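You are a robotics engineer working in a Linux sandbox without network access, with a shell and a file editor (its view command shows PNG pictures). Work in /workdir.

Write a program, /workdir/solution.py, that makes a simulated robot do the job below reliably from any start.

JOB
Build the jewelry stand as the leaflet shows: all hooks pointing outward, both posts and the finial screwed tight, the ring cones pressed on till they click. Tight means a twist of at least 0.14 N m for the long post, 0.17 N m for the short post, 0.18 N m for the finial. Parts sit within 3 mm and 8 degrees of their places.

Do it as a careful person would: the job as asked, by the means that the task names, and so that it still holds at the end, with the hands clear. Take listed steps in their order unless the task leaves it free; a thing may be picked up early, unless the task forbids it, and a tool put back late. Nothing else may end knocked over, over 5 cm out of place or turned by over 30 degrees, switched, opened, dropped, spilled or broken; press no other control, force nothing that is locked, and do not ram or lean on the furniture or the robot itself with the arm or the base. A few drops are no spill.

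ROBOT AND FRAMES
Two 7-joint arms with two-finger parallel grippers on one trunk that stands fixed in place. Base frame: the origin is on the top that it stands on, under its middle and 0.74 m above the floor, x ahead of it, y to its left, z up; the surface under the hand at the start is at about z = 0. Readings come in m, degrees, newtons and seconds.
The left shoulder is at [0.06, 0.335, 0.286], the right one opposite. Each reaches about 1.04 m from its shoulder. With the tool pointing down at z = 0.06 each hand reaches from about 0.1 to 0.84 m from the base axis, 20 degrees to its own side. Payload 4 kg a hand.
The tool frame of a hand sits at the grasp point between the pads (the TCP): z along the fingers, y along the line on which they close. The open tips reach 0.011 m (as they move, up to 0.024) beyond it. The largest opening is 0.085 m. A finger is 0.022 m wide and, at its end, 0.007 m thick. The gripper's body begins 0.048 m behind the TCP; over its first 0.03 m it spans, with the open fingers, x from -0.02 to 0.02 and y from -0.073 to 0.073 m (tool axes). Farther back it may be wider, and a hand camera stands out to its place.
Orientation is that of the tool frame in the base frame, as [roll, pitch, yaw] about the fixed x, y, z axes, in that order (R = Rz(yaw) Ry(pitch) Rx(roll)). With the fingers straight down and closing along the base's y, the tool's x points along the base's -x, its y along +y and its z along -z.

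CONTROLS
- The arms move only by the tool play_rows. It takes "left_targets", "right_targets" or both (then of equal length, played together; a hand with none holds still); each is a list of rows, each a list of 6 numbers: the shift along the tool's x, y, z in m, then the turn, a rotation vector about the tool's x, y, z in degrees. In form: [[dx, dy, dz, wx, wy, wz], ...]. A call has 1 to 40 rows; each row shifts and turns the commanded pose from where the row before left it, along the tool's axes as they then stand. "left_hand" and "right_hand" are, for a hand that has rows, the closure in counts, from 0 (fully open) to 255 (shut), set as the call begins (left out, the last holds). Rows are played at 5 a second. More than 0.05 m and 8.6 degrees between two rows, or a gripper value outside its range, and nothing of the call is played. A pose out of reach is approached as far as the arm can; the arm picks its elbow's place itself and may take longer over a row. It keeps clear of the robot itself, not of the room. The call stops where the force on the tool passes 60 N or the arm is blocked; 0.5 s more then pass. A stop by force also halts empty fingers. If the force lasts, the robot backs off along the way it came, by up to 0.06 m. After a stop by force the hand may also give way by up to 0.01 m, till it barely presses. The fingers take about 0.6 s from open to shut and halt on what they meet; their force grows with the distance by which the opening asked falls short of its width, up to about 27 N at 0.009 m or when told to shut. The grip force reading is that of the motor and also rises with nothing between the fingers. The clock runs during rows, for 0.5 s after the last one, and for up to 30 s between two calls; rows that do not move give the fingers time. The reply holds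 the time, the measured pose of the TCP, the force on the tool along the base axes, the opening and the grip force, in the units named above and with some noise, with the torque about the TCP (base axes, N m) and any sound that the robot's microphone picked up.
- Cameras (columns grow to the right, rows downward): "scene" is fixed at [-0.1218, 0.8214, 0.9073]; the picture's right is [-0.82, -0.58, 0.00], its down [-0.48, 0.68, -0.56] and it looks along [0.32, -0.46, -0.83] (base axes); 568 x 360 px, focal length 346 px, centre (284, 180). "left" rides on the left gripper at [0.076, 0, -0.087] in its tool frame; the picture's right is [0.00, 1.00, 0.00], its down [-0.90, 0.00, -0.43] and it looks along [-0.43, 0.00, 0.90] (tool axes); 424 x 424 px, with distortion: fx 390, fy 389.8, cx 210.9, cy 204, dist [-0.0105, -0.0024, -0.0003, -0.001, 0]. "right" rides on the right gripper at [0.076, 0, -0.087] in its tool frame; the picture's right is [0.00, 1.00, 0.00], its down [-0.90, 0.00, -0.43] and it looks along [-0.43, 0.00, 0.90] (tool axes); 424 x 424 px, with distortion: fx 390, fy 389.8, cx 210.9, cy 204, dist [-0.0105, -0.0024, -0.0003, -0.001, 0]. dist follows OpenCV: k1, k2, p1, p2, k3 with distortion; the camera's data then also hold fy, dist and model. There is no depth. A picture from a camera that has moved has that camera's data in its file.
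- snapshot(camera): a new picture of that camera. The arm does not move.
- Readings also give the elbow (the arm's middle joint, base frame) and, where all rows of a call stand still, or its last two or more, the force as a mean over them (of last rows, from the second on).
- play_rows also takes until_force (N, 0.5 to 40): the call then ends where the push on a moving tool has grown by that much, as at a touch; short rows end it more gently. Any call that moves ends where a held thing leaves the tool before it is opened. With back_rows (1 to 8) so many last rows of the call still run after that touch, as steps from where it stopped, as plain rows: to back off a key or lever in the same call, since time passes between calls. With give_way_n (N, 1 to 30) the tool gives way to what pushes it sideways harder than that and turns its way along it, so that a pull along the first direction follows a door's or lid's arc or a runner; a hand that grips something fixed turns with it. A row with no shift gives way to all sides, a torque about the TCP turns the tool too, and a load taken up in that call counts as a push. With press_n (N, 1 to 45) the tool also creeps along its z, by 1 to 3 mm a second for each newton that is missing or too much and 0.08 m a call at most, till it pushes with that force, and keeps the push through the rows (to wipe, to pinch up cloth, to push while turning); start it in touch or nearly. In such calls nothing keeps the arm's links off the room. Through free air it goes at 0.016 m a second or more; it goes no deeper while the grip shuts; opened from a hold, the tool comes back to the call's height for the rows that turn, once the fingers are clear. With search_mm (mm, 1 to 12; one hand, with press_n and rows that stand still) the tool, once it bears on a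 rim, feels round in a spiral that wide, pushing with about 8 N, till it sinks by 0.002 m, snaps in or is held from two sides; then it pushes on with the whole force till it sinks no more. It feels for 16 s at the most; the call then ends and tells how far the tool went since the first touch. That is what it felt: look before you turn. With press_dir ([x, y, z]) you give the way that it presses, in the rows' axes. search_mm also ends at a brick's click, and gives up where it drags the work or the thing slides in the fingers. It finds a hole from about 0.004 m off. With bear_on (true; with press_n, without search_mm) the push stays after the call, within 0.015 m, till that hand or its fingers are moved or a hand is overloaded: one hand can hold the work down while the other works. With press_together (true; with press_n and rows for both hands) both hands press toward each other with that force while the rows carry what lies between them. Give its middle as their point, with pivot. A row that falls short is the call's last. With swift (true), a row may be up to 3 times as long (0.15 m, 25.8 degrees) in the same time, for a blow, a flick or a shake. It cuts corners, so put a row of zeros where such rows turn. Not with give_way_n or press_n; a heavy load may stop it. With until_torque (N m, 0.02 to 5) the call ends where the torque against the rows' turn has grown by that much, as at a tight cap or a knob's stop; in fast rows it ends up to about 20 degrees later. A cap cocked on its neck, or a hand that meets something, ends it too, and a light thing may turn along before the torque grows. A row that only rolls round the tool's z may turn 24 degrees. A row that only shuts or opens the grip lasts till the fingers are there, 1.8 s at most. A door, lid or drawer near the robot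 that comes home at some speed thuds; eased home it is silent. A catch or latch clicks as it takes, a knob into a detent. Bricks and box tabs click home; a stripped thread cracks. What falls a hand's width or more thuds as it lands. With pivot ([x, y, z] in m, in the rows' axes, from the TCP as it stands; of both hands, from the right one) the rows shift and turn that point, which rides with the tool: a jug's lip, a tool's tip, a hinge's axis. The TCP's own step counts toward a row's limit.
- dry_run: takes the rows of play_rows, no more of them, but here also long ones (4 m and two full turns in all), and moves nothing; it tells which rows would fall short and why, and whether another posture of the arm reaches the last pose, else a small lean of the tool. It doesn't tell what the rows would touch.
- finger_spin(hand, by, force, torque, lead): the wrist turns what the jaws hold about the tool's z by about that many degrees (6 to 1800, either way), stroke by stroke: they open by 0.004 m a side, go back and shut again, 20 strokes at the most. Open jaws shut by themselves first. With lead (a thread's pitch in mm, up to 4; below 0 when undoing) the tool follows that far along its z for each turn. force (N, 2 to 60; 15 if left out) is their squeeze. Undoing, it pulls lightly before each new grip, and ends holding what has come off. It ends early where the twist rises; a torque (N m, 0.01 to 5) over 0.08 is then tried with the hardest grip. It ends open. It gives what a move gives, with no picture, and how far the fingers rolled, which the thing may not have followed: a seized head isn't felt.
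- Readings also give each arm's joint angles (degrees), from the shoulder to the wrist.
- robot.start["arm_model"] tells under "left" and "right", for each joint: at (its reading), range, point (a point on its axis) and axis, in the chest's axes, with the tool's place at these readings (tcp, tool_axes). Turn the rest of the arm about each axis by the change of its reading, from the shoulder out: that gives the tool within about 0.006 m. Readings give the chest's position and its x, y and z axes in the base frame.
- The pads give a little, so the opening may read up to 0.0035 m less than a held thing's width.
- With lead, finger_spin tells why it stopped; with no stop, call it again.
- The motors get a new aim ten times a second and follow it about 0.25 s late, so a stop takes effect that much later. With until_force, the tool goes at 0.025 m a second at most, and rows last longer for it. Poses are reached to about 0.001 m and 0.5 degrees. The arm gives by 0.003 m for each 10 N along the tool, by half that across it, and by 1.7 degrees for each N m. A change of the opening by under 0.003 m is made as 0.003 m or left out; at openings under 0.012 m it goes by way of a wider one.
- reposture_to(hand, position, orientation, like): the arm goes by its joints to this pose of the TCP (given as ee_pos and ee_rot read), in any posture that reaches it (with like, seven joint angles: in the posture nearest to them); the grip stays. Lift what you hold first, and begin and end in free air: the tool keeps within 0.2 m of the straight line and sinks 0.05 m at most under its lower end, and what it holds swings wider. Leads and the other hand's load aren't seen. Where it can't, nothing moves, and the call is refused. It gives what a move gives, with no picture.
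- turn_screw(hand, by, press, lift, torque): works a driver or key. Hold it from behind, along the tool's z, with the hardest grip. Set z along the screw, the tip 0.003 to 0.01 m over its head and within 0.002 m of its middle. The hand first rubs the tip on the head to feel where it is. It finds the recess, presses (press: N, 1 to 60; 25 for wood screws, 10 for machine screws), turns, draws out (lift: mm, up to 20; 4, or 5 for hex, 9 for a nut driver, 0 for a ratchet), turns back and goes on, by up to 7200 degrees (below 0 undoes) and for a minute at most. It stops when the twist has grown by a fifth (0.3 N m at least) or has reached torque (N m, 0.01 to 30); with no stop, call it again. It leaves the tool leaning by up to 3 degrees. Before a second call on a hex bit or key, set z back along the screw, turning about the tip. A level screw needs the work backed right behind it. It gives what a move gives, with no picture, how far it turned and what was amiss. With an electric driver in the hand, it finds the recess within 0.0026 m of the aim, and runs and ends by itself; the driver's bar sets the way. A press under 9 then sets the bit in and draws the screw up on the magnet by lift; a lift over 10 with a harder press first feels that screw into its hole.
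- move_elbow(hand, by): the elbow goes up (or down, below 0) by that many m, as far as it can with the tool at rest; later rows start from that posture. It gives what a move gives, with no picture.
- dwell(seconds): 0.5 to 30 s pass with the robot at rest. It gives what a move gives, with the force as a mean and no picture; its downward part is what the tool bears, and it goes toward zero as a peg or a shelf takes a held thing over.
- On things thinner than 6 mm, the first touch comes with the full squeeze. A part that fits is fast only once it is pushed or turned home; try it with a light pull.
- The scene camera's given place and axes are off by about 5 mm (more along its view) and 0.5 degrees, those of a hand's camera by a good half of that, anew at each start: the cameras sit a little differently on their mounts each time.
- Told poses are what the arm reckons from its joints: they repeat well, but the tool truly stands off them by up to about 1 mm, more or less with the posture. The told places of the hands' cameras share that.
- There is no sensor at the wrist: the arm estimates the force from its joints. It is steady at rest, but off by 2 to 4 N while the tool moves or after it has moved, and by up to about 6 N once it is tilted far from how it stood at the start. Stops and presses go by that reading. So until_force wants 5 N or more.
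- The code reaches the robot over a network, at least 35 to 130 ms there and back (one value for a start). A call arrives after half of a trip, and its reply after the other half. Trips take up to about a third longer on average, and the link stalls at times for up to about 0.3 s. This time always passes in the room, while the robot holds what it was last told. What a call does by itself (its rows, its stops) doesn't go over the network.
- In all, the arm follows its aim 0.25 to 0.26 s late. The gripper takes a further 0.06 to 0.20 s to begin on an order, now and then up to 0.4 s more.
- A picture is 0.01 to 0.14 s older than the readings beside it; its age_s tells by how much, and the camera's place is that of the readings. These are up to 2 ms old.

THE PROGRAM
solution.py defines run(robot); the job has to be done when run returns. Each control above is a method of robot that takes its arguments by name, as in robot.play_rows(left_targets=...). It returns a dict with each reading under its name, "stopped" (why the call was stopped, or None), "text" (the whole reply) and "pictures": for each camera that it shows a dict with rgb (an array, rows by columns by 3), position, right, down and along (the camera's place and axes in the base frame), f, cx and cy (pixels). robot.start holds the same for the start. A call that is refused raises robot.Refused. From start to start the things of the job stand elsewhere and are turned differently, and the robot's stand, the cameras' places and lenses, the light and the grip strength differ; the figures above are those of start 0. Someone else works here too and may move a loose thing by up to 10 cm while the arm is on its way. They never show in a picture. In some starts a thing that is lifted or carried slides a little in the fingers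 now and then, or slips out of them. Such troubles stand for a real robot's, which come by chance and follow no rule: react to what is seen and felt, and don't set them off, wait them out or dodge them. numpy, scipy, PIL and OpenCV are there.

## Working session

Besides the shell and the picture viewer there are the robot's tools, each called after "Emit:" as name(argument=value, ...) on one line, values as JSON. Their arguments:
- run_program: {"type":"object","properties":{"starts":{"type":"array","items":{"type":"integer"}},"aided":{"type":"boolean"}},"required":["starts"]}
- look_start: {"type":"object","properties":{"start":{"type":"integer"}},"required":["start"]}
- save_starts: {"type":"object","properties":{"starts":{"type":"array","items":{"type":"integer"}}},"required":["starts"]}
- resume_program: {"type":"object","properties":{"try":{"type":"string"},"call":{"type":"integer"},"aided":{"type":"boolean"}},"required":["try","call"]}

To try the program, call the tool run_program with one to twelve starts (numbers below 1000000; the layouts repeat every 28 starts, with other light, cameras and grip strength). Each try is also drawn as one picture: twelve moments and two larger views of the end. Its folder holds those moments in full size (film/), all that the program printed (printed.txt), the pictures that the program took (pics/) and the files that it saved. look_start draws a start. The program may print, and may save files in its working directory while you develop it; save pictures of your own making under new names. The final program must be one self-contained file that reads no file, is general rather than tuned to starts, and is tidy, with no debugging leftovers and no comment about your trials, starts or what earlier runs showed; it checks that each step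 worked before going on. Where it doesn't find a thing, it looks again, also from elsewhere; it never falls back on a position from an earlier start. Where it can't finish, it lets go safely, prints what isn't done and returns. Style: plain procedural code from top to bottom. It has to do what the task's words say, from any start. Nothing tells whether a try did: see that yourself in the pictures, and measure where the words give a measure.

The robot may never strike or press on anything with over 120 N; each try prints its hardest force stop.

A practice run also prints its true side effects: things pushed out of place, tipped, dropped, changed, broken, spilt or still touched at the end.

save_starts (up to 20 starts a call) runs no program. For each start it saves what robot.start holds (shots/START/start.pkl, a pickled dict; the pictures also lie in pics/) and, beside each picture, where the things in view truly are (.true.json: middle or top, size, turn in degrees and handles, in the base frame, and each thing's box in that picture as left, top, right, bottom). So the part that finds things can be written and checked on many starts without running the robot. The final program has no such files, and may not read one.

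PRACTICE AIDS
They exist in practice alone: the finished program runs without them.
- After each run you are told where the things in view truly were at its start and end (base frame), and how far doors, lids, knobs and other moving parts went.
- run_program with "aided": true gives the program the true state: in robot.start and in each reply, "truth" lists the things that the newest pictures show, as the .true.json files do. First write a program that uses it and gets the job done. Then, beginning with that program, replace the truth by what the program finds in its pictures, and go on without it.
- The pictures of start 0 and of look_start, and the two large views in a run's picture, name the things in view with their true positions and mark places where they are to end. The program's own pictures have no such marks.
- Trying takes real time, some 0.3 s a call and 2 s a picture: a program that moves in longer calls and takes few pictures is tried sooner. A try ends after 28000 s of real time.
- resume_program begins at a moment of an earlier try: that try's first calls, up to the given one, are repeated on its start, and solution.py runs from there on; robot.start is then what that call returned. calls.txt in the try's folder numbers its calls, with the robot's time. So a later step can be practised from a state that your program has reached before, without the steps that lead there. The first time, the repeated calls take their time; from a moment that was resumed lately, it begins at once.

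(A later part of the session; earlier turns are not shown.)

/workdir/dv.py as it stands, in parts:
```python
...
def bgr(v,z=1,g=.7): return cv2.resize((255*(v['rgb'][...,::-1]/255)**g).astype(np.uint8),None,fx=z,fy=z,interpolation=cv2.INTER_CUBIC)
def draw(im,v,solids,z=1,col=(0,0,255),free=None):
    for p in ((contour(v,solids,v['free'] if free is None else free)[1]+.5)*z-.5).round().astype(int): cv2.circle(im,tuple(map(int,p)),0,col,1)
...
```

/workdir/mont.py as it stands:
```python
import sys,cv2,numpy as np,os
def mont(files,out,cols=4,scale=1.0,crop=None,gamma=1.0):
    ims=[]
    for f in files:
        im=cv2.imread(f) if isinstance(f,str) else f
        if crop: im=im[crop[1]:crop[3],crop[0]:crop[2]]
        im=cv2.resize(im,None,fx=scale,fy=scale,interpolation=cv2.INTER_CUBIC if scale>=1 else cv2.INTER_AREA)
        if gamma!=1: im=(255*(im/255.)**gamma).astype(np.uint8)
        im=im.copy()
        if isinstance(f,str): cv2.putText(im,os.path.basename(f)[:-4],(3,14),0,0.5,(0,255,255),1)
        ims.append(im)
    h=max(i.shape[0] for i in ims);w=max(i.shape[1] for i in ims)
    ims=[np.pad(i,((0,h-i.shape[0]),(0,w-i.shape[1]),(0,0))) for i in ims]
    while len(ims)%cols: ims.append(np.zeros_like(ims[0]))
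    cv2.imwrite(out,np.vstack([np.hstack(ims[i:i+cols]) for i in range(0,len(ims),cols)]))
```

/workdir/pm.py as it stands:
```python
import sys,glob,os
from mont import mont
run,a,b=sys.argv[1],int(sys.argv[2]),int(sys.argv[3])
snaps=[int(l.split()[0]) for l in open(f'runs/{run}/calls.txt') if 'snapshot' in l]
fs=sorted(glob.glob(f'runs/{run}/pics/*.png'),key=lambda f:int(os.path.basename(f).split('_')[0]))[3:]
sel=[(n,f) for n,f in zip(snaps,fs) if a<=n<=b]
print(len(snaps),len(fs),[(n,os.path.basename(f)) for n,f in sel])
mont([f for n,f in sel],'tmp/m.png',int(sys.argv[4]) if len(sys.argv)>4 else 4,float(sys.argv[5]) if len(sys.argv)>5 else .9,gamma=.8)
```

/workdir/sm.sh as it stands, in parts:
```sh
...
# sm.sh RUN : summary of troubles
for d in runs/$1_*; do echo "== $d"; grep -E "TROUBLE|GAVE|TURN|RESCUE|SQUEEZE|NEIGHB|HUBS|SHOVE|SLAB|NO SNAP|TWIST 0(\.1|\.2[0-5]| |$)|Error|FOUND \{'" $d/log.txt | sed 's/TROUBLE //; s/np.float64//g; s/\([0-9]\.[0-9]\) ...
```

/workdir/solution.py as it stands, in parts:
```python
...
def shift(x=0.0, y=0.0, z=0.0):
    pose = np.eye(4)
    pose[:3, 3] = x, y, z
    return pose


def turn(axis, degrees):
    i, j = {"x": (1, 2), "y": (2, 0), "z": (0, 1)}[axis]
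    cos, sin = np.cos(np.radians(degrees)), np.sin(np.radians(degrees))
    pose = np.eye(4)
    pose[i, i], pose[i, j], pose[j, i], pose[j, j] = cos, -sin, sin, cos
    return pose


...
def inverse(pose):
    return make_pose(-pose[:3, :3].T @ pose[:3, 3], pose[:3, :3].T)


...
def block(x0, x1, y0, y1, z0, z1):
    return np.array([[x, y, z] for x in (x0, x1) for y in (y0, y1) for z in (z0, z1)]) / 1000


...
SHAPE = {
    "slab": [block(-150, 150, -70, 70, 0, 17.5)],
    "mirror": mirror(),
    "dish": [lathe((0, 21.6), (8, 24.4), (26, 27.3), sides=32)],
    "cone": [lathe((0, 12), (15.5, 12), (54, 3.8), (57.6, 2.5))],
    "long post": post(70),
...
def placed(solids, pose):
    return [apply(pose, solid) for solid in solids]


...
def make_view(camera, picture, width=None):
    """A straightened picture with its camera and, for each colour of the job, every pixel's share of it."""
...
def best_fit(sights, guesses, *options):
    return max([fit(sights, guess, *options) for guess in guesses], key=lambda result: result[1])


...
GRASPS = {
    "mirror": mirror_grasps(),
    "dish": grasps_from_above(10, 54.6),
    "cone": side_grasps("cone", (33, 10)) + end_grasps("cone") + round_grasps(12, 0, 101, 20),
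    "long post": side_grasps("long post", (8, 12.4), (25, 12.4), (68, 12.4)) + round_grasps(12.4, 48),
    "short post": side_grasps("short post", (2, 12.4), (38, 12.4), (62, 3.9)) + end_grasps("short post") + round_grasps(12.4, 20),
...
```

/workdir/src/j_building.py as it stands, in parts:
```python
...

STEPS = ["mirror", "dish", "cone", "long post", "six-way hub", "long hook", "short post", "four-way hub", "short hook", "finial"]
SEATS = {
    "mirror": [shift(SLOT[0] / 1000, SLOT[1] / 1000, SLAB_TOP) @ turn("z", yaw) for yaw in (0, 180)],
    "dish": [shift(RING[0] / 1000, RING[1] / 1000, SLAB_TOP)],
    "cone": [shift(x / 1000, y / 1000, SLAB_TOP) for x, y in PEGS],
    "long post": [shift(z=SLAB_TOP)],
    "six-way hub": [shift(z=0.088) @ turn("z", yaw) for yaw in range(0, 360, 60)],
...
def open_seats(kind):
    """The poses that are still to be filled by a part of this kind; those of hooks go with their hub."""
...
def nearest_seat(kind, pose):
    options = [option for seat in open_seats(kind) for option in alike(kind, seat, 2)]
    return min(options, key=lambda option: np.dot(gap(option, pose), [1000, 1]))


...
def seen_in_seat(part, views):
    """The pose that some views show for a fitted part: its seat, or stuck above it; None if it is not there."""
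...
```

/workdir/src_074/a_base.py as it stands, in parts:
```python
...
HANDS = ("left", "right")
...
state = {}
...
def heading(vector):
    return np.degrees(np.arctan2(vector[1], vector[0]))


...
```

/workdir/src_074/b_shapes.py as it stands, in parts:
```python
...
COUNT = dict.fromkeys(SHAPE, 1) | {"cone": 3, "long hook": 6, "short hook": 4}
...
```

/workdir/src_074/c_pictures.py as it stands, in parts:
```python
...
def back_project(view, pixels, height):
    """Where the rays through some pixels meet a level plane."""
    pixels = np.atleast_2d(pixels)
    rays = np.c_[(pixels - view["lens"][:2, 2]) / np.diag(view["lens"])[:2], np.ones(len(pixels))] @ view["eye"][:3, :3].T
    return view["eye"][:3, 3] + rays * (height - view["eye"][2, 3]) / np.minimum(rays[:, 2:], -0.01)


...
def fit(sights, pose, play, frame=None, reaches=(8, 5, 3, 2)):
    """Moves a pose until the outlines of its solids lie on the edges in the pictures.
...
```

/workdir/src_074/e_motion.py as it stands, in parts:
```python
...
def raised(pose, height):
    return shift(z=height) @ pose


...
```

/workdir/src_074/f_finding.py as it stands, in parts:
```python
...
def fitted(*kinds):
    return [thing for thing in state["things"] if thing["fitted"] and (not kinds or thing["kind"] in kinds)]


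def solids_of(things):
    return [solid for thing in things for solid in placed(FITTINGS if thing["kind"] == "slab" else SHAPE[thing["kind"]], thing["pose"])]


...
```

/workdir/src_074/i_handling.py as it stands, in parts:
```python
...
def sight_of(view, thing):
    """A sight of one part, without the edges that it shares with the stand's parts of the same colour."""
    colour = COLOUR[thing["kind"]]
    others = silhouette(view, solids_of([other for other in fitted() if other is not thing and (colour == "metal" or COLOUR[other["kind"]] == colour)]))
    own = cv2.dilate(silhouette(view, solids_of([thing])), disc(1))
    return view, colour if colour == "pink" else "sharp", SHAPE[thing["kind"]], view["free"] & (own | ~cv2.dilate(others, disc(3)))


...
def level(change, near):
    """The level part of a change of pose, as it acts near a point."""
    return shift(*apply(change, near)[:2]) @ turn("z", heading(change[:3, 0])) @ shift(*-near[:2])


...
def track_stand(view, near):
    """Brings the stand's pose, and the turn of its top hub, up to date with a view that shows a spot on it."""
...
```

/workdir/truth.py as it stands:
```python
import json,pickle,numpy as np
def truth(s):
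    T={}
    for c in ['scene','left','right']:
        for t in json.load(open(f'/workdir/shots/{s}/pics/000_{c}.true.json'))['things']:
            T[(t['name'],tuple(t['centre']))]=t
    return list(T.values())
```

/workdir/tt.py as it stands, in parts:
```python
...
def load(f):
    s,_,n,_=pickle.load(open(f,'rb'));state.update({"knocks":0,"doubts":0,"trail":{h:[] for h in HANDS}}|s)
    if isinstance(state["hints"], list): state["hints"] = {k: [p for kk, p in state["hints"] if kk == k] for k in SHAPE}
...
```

View /workdir/tmp/m.png

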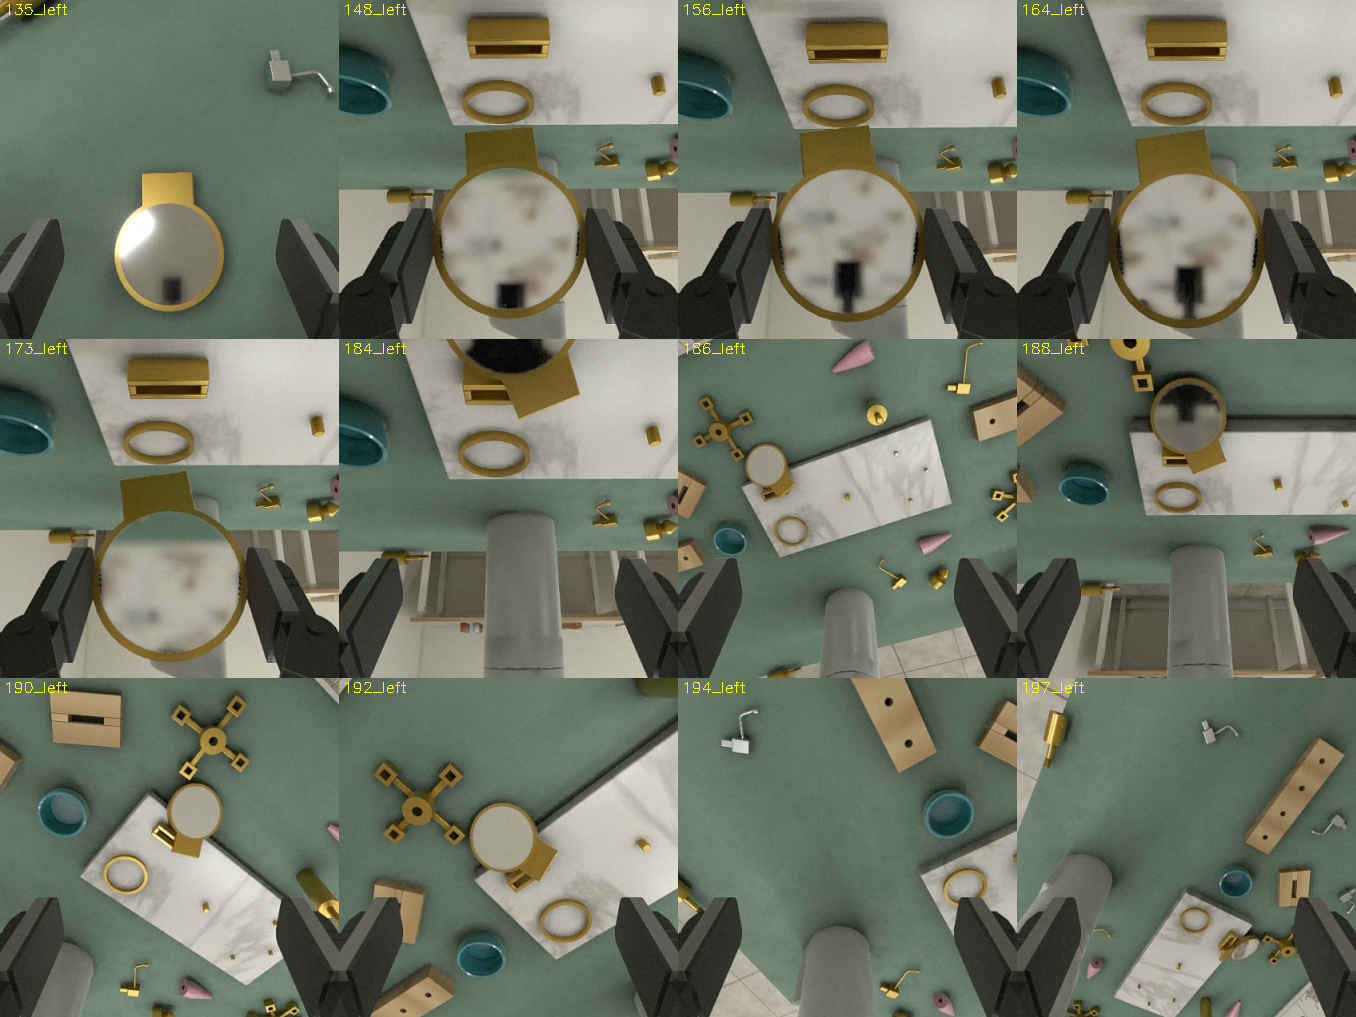

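```bash
cd /workdir && cat > t80.py <<'E'
exec(open('tt.py').read())
from PIL import Image
load(sorted(glob.glob('runs/064_start2810/c*.pkl'))[0])
def pic(n,w):
    p=json.load(open(f'runs/074_start2832/pics/{n}.json')); p['rgb']=np.array(Image.open(f'runs/074_start2832/pics/{n}.png').convert('RGB'))
    return make_view(n.split('_')[1],p,w)
W=[np.vstack(SHAPE["mirror"][:-1]), block(-17, 17, -3, 3, 0, 20)]
ims=[];prev=None
for n in ('148_left','156_left','164_left','173_left'):
    v=pic(n,.062); res=[]
    for i,g in enumerate(GRASPS['mirror']):
        if g['width']<.02: continue
        p0=v['tool']@inverse(g['tool'])
        if p0[2,2]<.99: continue
        centre=p0@shift(z=.05)
        for col in ('sharp','brass'):
            guesses=[centre@turn('x',s)@turn('y',r)@shift(z=-.05) for s in (0,10,-10) for r in (0,7,-7)]
            t=time.time()
            p,m,sh=best_fit([(v,col,W,v['free'])],guesses,(0.5,2,2,8,8,2),centre,(12,8,5,3,2))
            d=inverse(centre)@p@shift(z=.05)
            print(n,i,col,round(m,2),round(sh,2),(1000*d[:3,3]).round(1),Rotation.from_matrix(d[:3,:3]).as_rotvec(degrees=True).round(1),'tab',(1000*(inverse(p0)@p)[:3,3]).round(1),round(time.time()-t,1))
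            im=bgr(v,2); draw(im,v,placed(W,p),2); ims.append(im[280:830,180:680])
cv2.imwrite('tmp/m.png',cv2.resize(np.vstack([np.hstack(ims[0::2]),np.hstack(ims[1::2])]),None,fx=.75,fy=.75,interpolation=cv2.INTER_AREA))
E
./b.sh a >/dev/null; sed -i '1i import time' t80.py; python t80.py; cp tmp/final_074.py solution.py; cat dv.py | head -12; cat b.sh
```

```text
148_left 10 sharp 0.9 0.82 [ 0.6 -3.1  0.6] [-5.5  5.   0.3] tab [-3.8 -7.9  1. ] 0.1
148_left 10 brass 0.91 0.81 [ 0.6 -2.9  0.6] [-5.5  5.   0.6] tab [-3.8 -7.8  1.1] 0.1
148_left 17 sharp 0.9 0.82 [-0.6  3.1  0.6] [ 5.5 -5.   0.3] tab [3.8 7.9 1. ] 0.1
148_left 17 brass 0.91 0.82 [-0.6  2.9  0.6] [ 5.5 -5.   0.6] tab [3.8 7.7 1.1] 0.1
156_left 10 sharp 0.89 0.82 [ 0.4 -3.   1.6] [-2.   6.6  0.3] tab [-5.3 -4.8  2. ] 0.2
156_left 10 brass 0.86 0.82 [ 0.4 -2.7  1.6] [-2.1  6.7  0.4] tab [-5.4 -4.5  2. ] 0.1
156_left 17 sharp 0.89 0.82 [-0.4  3.   1.6] [ 2.  -6.6  0.5] tab [5.3 4.8 2. ] 0.2
156_left 17 brass 0.86 0.81 [-0.4  2.8  1.7] [ 2.  -6.7  0.3] tab [5.4 4.5 2. ] 0.1
164_left 10 sharp 0.77 0.84 [ 0.2 -6.9  1.4] [-4.1  9.5 -0.1] tab [ -8.1 -10.4   2.2] 0.2
164_left 10 brass 0.9 0.82 [ 0.4 -2.6  3.8] [-3.   8.6  0.8] tab [-7.1 -5.2  4.4] 0.1
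164_left 17 sharp 0.79 0.84 [-0.1  6.9  1.4] [ 4.  -9.4 -0. ] tab [ 8.1 10.4  2.2] 0.2
164_left 17 brass 0.9 0.82 [-0.4  2.6  3.8] [ 3.  -8.6  0.8] tab [7.1 5.2 4.4] 0.1
173_left 10 sharp 0.75 0.83 [ 0.3 -4.5  2.6] [6.1 0.2 0.3] tab [0.1 0.8 2.9] 0.2
173_left 10 brass 0.91 0.81 [ 0.3 -1.9  2.1] [-10.3   8.5  -0.3] tab [ -7.  -10.8   3.5] 0.1
173_left 17 sharp 0.65 0.87 [-0.2  9.9 -0.1] [-6.   2.   4.8] tab [-1.7  4.6  0.2] 0.2
173_left 17 brass 0.91 0.81 [-0.3  1.9  2.1] [10.3 -8.5 -0.3] tab [ 7.  10.8  3.5] 0.1
import pickle,glob,time,sys,json,os
for f in sorted(glob.glob('/workdir/src/[a-z]_*.py')): exec(compile(open(f).read(),f,'exec'))
from mont import mont
from truth import truth
np.set_printoptions(precision=4,suppress=True,linewidth=170)
def rpose(g,h): return make_pose(g[h+'_ee_pos'],Rotation.from_euler('xyz',g[h+'_ee_rot'],degrees=True).as_matrix())
def fresh():
    state.clear();state.update({'slab':None,'held':None,'table tint':{},'mount':{},'mount error':{}})
def told(p): return make_pose(p['position'],Rotation.from_matrix(np.array([p['right'],p['down'],p['along']]).T).as_matrix())
def old(path):
    r=pickle.load(open(path,'rb'));h=list(r['pictures'])[0];p=r['pictures'][h];g=r['reading']
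    state['mount'].setdefault(h,inverse(rpose(g,h))@told(p))
#!/bin/bash
# b.sh test-file 'python lines appended'
cd /workdir; ./build.sh src/DEV.py src/T_$1.py; shift; for l in "$@"; do echo "$l" >> solution.py; done
```

View /workdir/tmp/m.png

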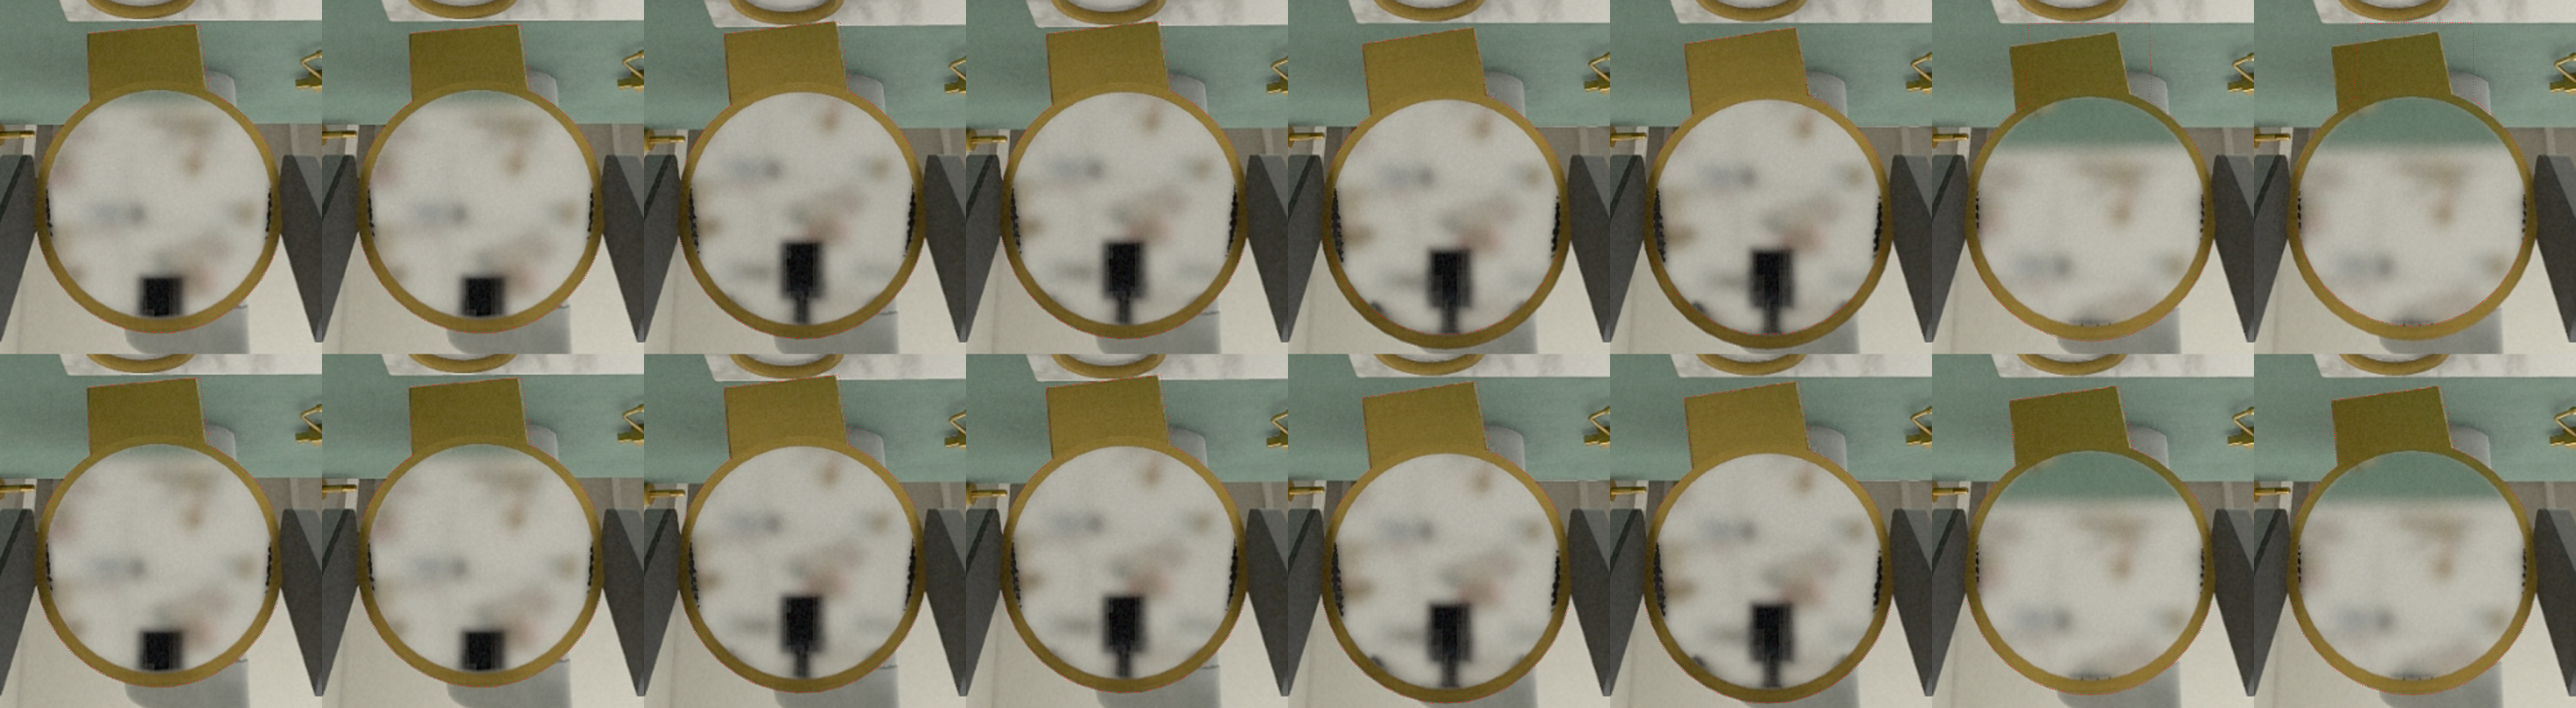

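```bash
cd /workdir && grep -n snapshot runs/074_start2826/calls.txt | tail -24 | awk '{printf "%s ",$1}'; echo; grep -c . runs/074_start2826/printed.txt; sed -n 9,14p runs/074_start2826/printed.txt; python pm.py 074_start2826 660 712 4 0.8 | cut -c1-400; cp tmp/m.png tmp/m1.png; grep finger_spin runs/074_start2830/calls.txt | tail -1; python pm.py 074_start2830 600 760 7 0.55 | cut -c1-1500
```

```text
622:622 624:624 631:631 641:641 648:648 685:685 687:687 694:694 696:696 698:698 700:700 702:702 704:704 706:706 711:711 714:714 716:716 718:718 720:720 722:722 724:724 729:729 732:732 734:734 
27
At the long hook: the long hook slipped out of the fingers.
At the four-way hub: the stand does not look as expected.
At the four-way hub: the slab is not where it was.
At the four-way hub: the slab is not where it was.
At the four-way hub: the slab is not where it was.
At the four-way hub: the slab is not where it was.
131 131 [(685, '749_right.png'), (687, '751_right.png'), (694, '758_right.png'), (696, '760_right.png'), (698, '762_right.png'), (700, '764_right.png'), (702, '766_right.png'), (704, '768_right.png'), (706, '770_right.png'), (711, '775_right.png')]
570 1482.1 s finger_spin
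158 158 [(601, '665_left.png'), (607, '671_left.png'), (618, '683_left.png'), (620, '685_left.png'), (622, '687_left.png'), (624, '689_left.png'), (626, '691_left.png'), (628, '693_left.png'), (632, '697_right.png'), (635, '700_right.png'), (637, '702_right.png'), (639, '704_right.png'), (641, '706_right.png'), (643, '708_right.png'), (645, '710_right.png'), (649, '715_left.png'), (651, '717_left.png'), (658, '724_left.png'), (664, '730_left.png'), (666, '732_left.png'), (668, '734_left.png'), (670, '736_left.png'), (672, '738_left.png'), (674, '740_left.png'), (677, '743_left.png'), (679, '746_left.png'), (681, '748_left.png'), (683, '750_left.png'), (685, '752_left.png'), (694, '761_left.png'), (701, '768_left.png'), (705, '772_left.png'), (711, '778_left.png'), (719, '786_left.png'), (729, '797_left.png'), (734, '802_left.png'), (741, '809_left.png'), (749, '818_left.png'), (757, '826_left.png')]
```

View /workdir/tmp/m1.png

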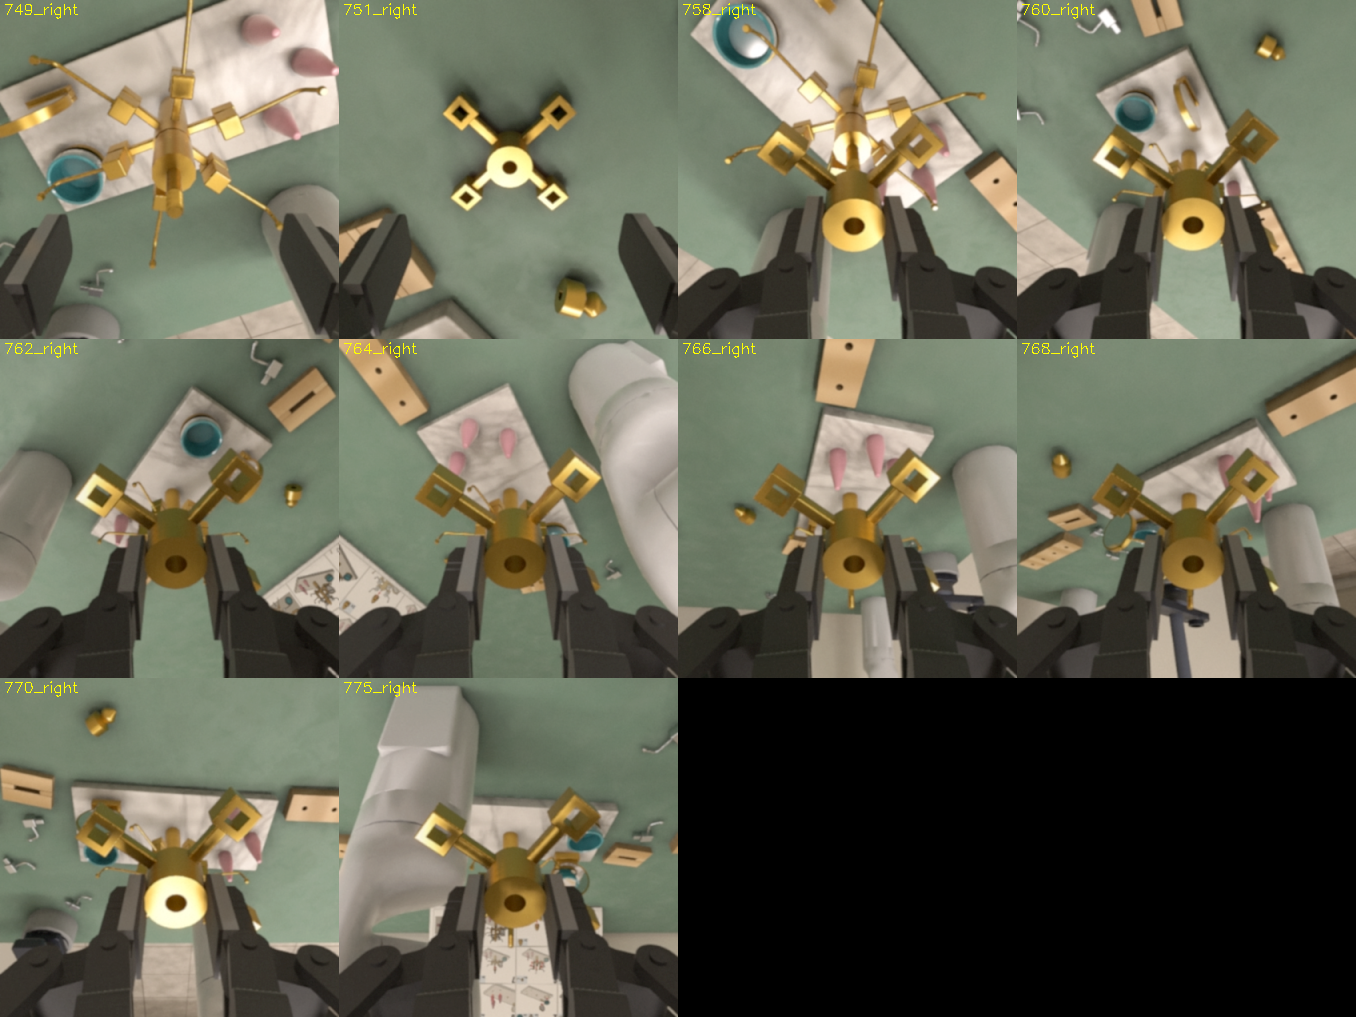

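View /workdir/tmp/m.png

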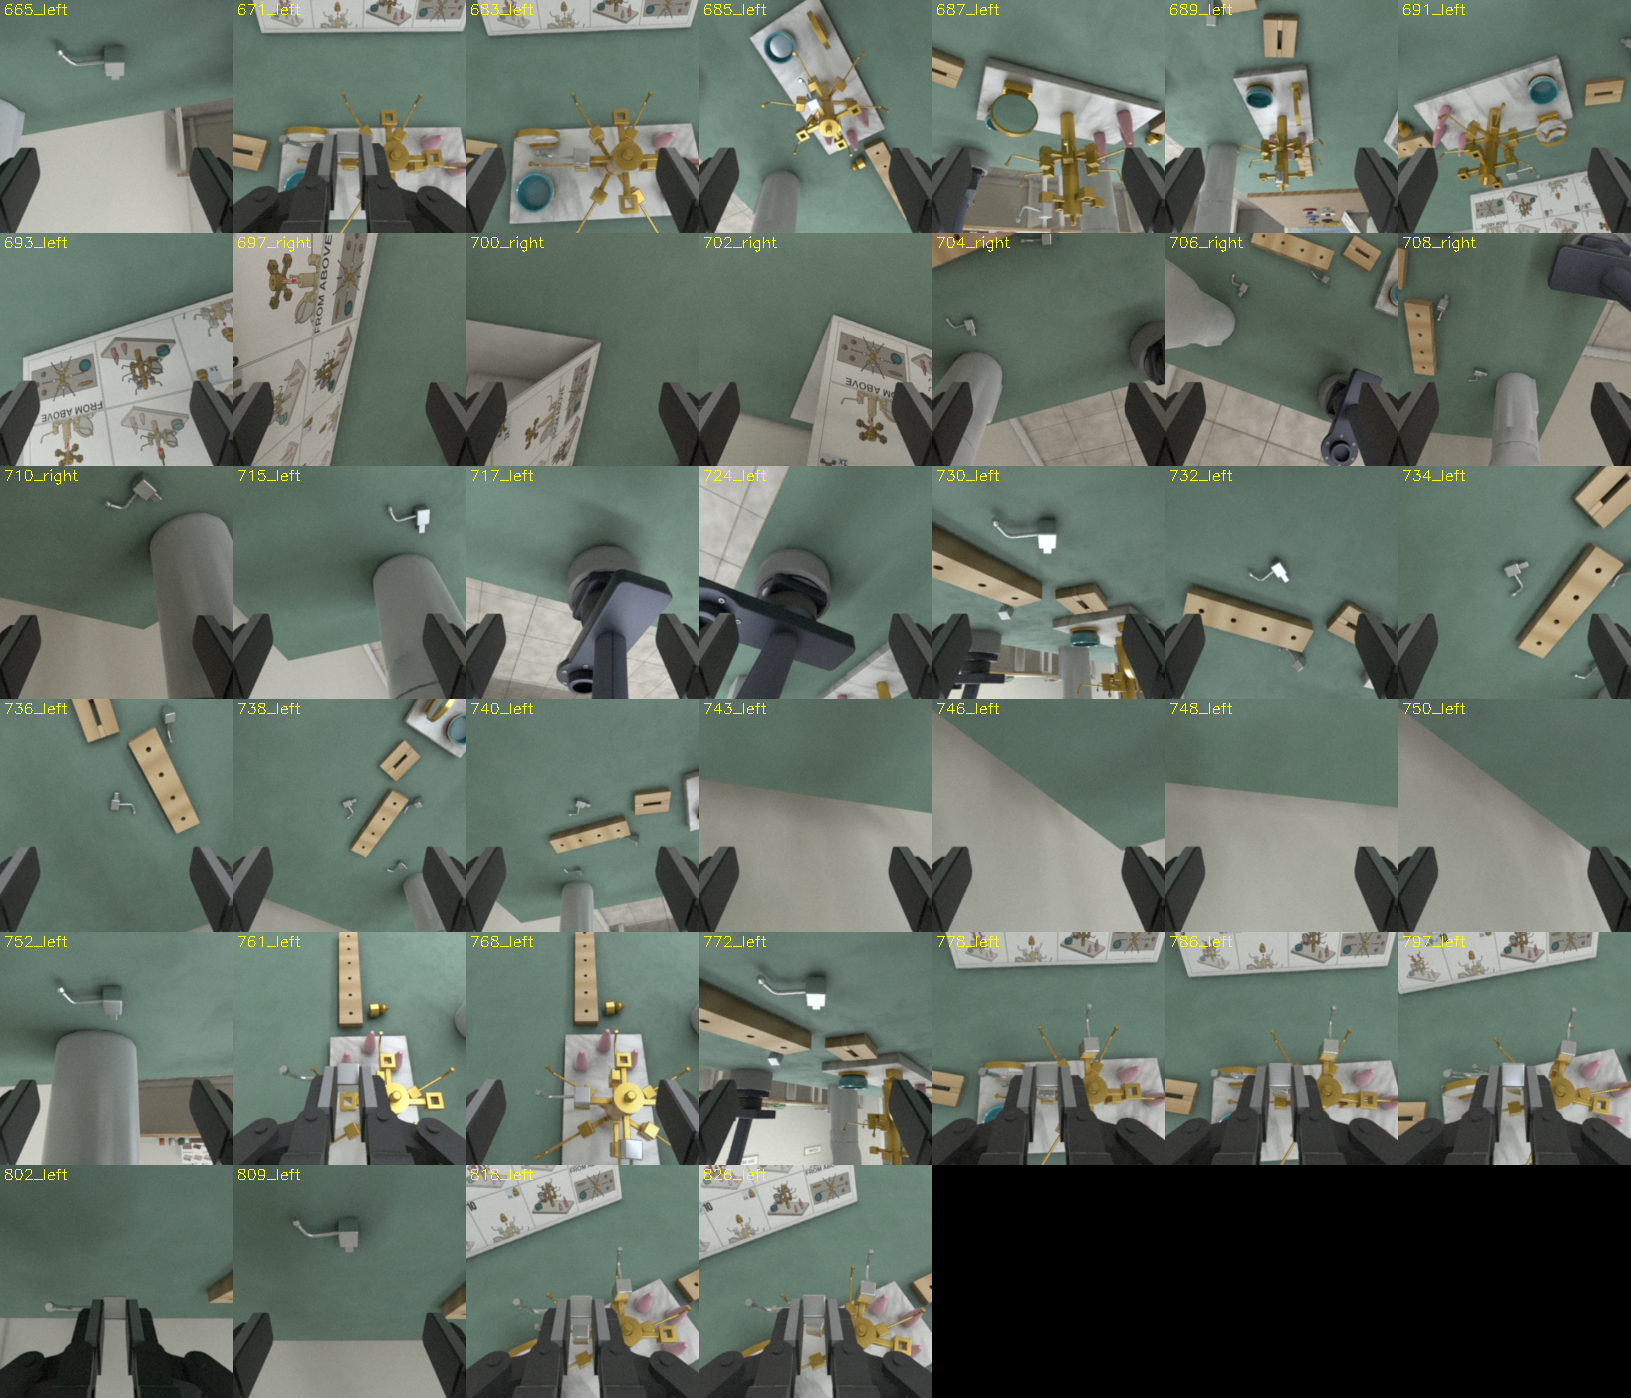

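```bash
cd /workdir && cat > t81.py <<'E'
exec(open('tt.py').read())
from PIL import Image
def pic(run,n,w):
    p=json.load(open(f'runs/{run}/pics/{n}.json')); p['rgb']=np.array(Image.open(f'runs/{run}/pics/{n}.png').convert('RGB'))
    return make_view(n.split('_')[1],p,w)
def setup(run,n,upto):
    load(sorted(glob.glob('runs/064_start2810/c*.pkl'))[0]); state['table tint']={}
    state['things']=[]; state['slab']=None
    for h in HANDS: state['mount error'][h]=np.eye(4) if np.shape(state['mount error'].get(h,np.eye(4)))==(4,4) else 0*state['mount error'][h]
    v=pic(run,n,.085)
    return v
def stand(slab,upto):
    state['slab']={'kind':'slab','pose':slab,'fitted':True}
    state['things']=[state['slab']]+[{'kind':k,'pose':slab@s,'fitted':True} for k in STEPS[:STEPS.index(upto)+1] for s in SEATS[k][:COUNT[k]]]
def guess(v,xy,upto):
    best=None
    for yaw in range(0,360,4):
        slab=shift(*xy)@turn('z',yaw)
        r=fit([(v,'marble',SHAPE['slab'],v['free']),(v,'teal',placed(SHAPE['dish'],SEATS['dish'][0]),v['free'])],slab,(5,5,.1,.1,.1,3),None,(14,9,5,3))
        if best is None or r[1]*r[2]>best[1]*best[2]: best=r
    stand(level(best[0],np.zeros(3)),upto); print('slab',best[0][:2,3],heading(best[0][:3,0]),best[1:])
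run='074_start2826'
v=setup(run,'749_right','short post'); guess(v,v['tool'][:2,3],'short post')
os.environ['V']='1'
track_stand(v,state['slab']['pose'][:3,3]+[0,0,.114])
v=pic(run,'758_right',.026)
seat=nearest_seat('four-way hub',v['tool']); p=raised(seat,.06)
state['held']={'kind':'four-way hub','pose':p,'fitted':False,'hand':'right','grip':inverse(v['tool'])@p}
try: track_stand(v,seat[:3,3])
except Trouble as e: print(e)
im=bgr(v,2); draw(im,v,solids_of(fitted()+[state['held']]),2); cv2.imwrite('tmp/m.png',np.hstack([im,cv2.cvtColor(cv2.resize((255*v['brass']).astype('uint8'),None,fx=2,fy=2),cv2.COLOR_GRAY2BGR)]))
del os.environ['V']
run='074_start2830'
v=setup(run,'683_left','four-way hub'); state['held']=None
guess(v,back_project(v,np.array([[293.,278.]]),0.18)[0,:2],'four-way hub')
for n in ('683_left','685_left','687_left','689_left','691_left','768_left'):
    v=pic(run,n,.085)
    try: track_stand(v,state['slab']['pose'][:3,3]+[0,0,.16])
    except Trouble as e: print(e)
    out=[]
    for s in open_seats('short hook'):
        part={'kind':'short hook','pose':s,'fitted':True}
        r=fit([sight_of(v,part)], s, (0.5, 0.5, 0.7, 2, 2, 3), None, (5, 3, 2))
        out.append((round(r[1],2),round(r[2],2),seen_in_seat(part,[v]) is not None))
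    print(n,out)
E
timeout 100 python t81.py 2>&1 | sed 's/np.float64//g'; grep -n "def look_at" -A32 src/*.py | cut -d- -f3-
```

```text
slab [ 0.2447 -0.2509] -93.78884327960355 ((0.6068796068796068), (1.0))
hub 0.5250417362270451 0.932295719844358 [ 0.0002  0.0013 -0.0001] 1.0764117373106756
stand 0.4115920763022744 [ 0.0006  0.0005 -0.0005] 0.9179861605157955
hub 0.41887417218543044 0.9328185328185328 [-0.0002 -0.0002 -0.0001] 0.17614641722002908
hub 0.550561797752809 0.7375690607734806 [ 0.0039 -0.0015 -0.0001] -1.4349480949475684
stand 0.37206703910614525 [ 0.0014  0.001  -0.0002] 1.0632198892336406
hub 0.47125 0.7292616226071102 [ 0.     -0.0004  0.    ] -0.11961426514983897
slab [ 0.2834 -0.1457] -90.09689873195983 ((0.7757009345794392), (1.0))
683_left [((0.0), (0.09), False), ((0.01), (0.75), False), ((0.49), (0.81), True), ((0.21), (0.29), False)]
685_left [((0.16), (0.72), False), ((0.16), (0.38), False), ((0.63), (0.42), True), ((0.06), (0.71), False)]
687_left [((0.17), (0.76), False), ((0.02), (0.3), False), ((0.73), (0.79), True), ((0.19), (0.59), False)]
689_left [((0.16), (0.54), False), ((0.0), (0.74), False), ((0.7), (0.09), True), ((0.0), (0.81), False)]
691_left [((0.0), (0.74), False), ((0.35), (0.73), False), ((0.57), (0.55), True), ((0.07), (0.08), False)]
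768_left [((0.04), (0.62), False), ((0.69), (0.65), True), ((0.92), (0.19), True), ((0.0), (0.0), False)]

    """Takes a picture of a spot from a side that has not been used lately, or as nearly as it can along an axis.

    The row tells where in the picture the spot shall lie."""
    hands, options = [state["held"]["hand"]] if state["held"] else hands, []
    for hand in hands:
        aim = apply(state["mount"][hand], [0, row * distance, distance])
        for yaw in range(0, 360, 20):
            for lean in (0, 12, -12, 24, -30):
                tool = shift(*spot) @ turn("z", yaw) @ turn("y", 180 + lean) @ shift(*-aim)
                eye = apply(tool, state["mount"][hand][:3, 3])
                stale = sum(np.linalg.norm(eye - earlier) < 0.4 * distance for earlier in state["eyes"][-6:])
                cost = 4 * abs(lean - 40 * max(row, 0)) + 300 * stale - 1000 * abs((eye - spot) @ along) / distance
                options += [(cost + effort(hand, joints), hand, joints, eye) for joints in postures(hand, tool)]
    points = {hand: with_other_arm(obstacles(), hand) for hand in hands}
    for _, hand, joints, eye in sorted(options, key=lambda option: option[0]):
        high = points[hand][points[hand][:, 2] > spot[2] + 0.06]
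        blocked = (cKDTree(np.linspace(spot, eye, 20)).query(high[:, :3])[0] < high[:, 3] + 0.015).any()
        if not blocked and posture_clearance(hand, joints, OPEN_HAND, points[hand]) > 0.02:
            use(hand)
            travel(hand, joints)
            if not state["held"]:
                open_jaws(hand)
            state["eyes"].append(eye)
            return look(hand)
    raise Trouble("there is no place to look from")


def examine(kind, spot):
    """Looks from two sides for a part that may lie askew or on something."""
    others = [thing for thing in state["things"] if thing["fitted"] or np.linalg.norm(middle_of(thing) - spot) > 0.025]
    seen = [(view, usable_pixels(view, others)) for view in [look_at(spot, 0.28) for _ in range(2)]]
    around = placed([lathe((0, 75), (40, 75))], shift(*spot[:2]))
```

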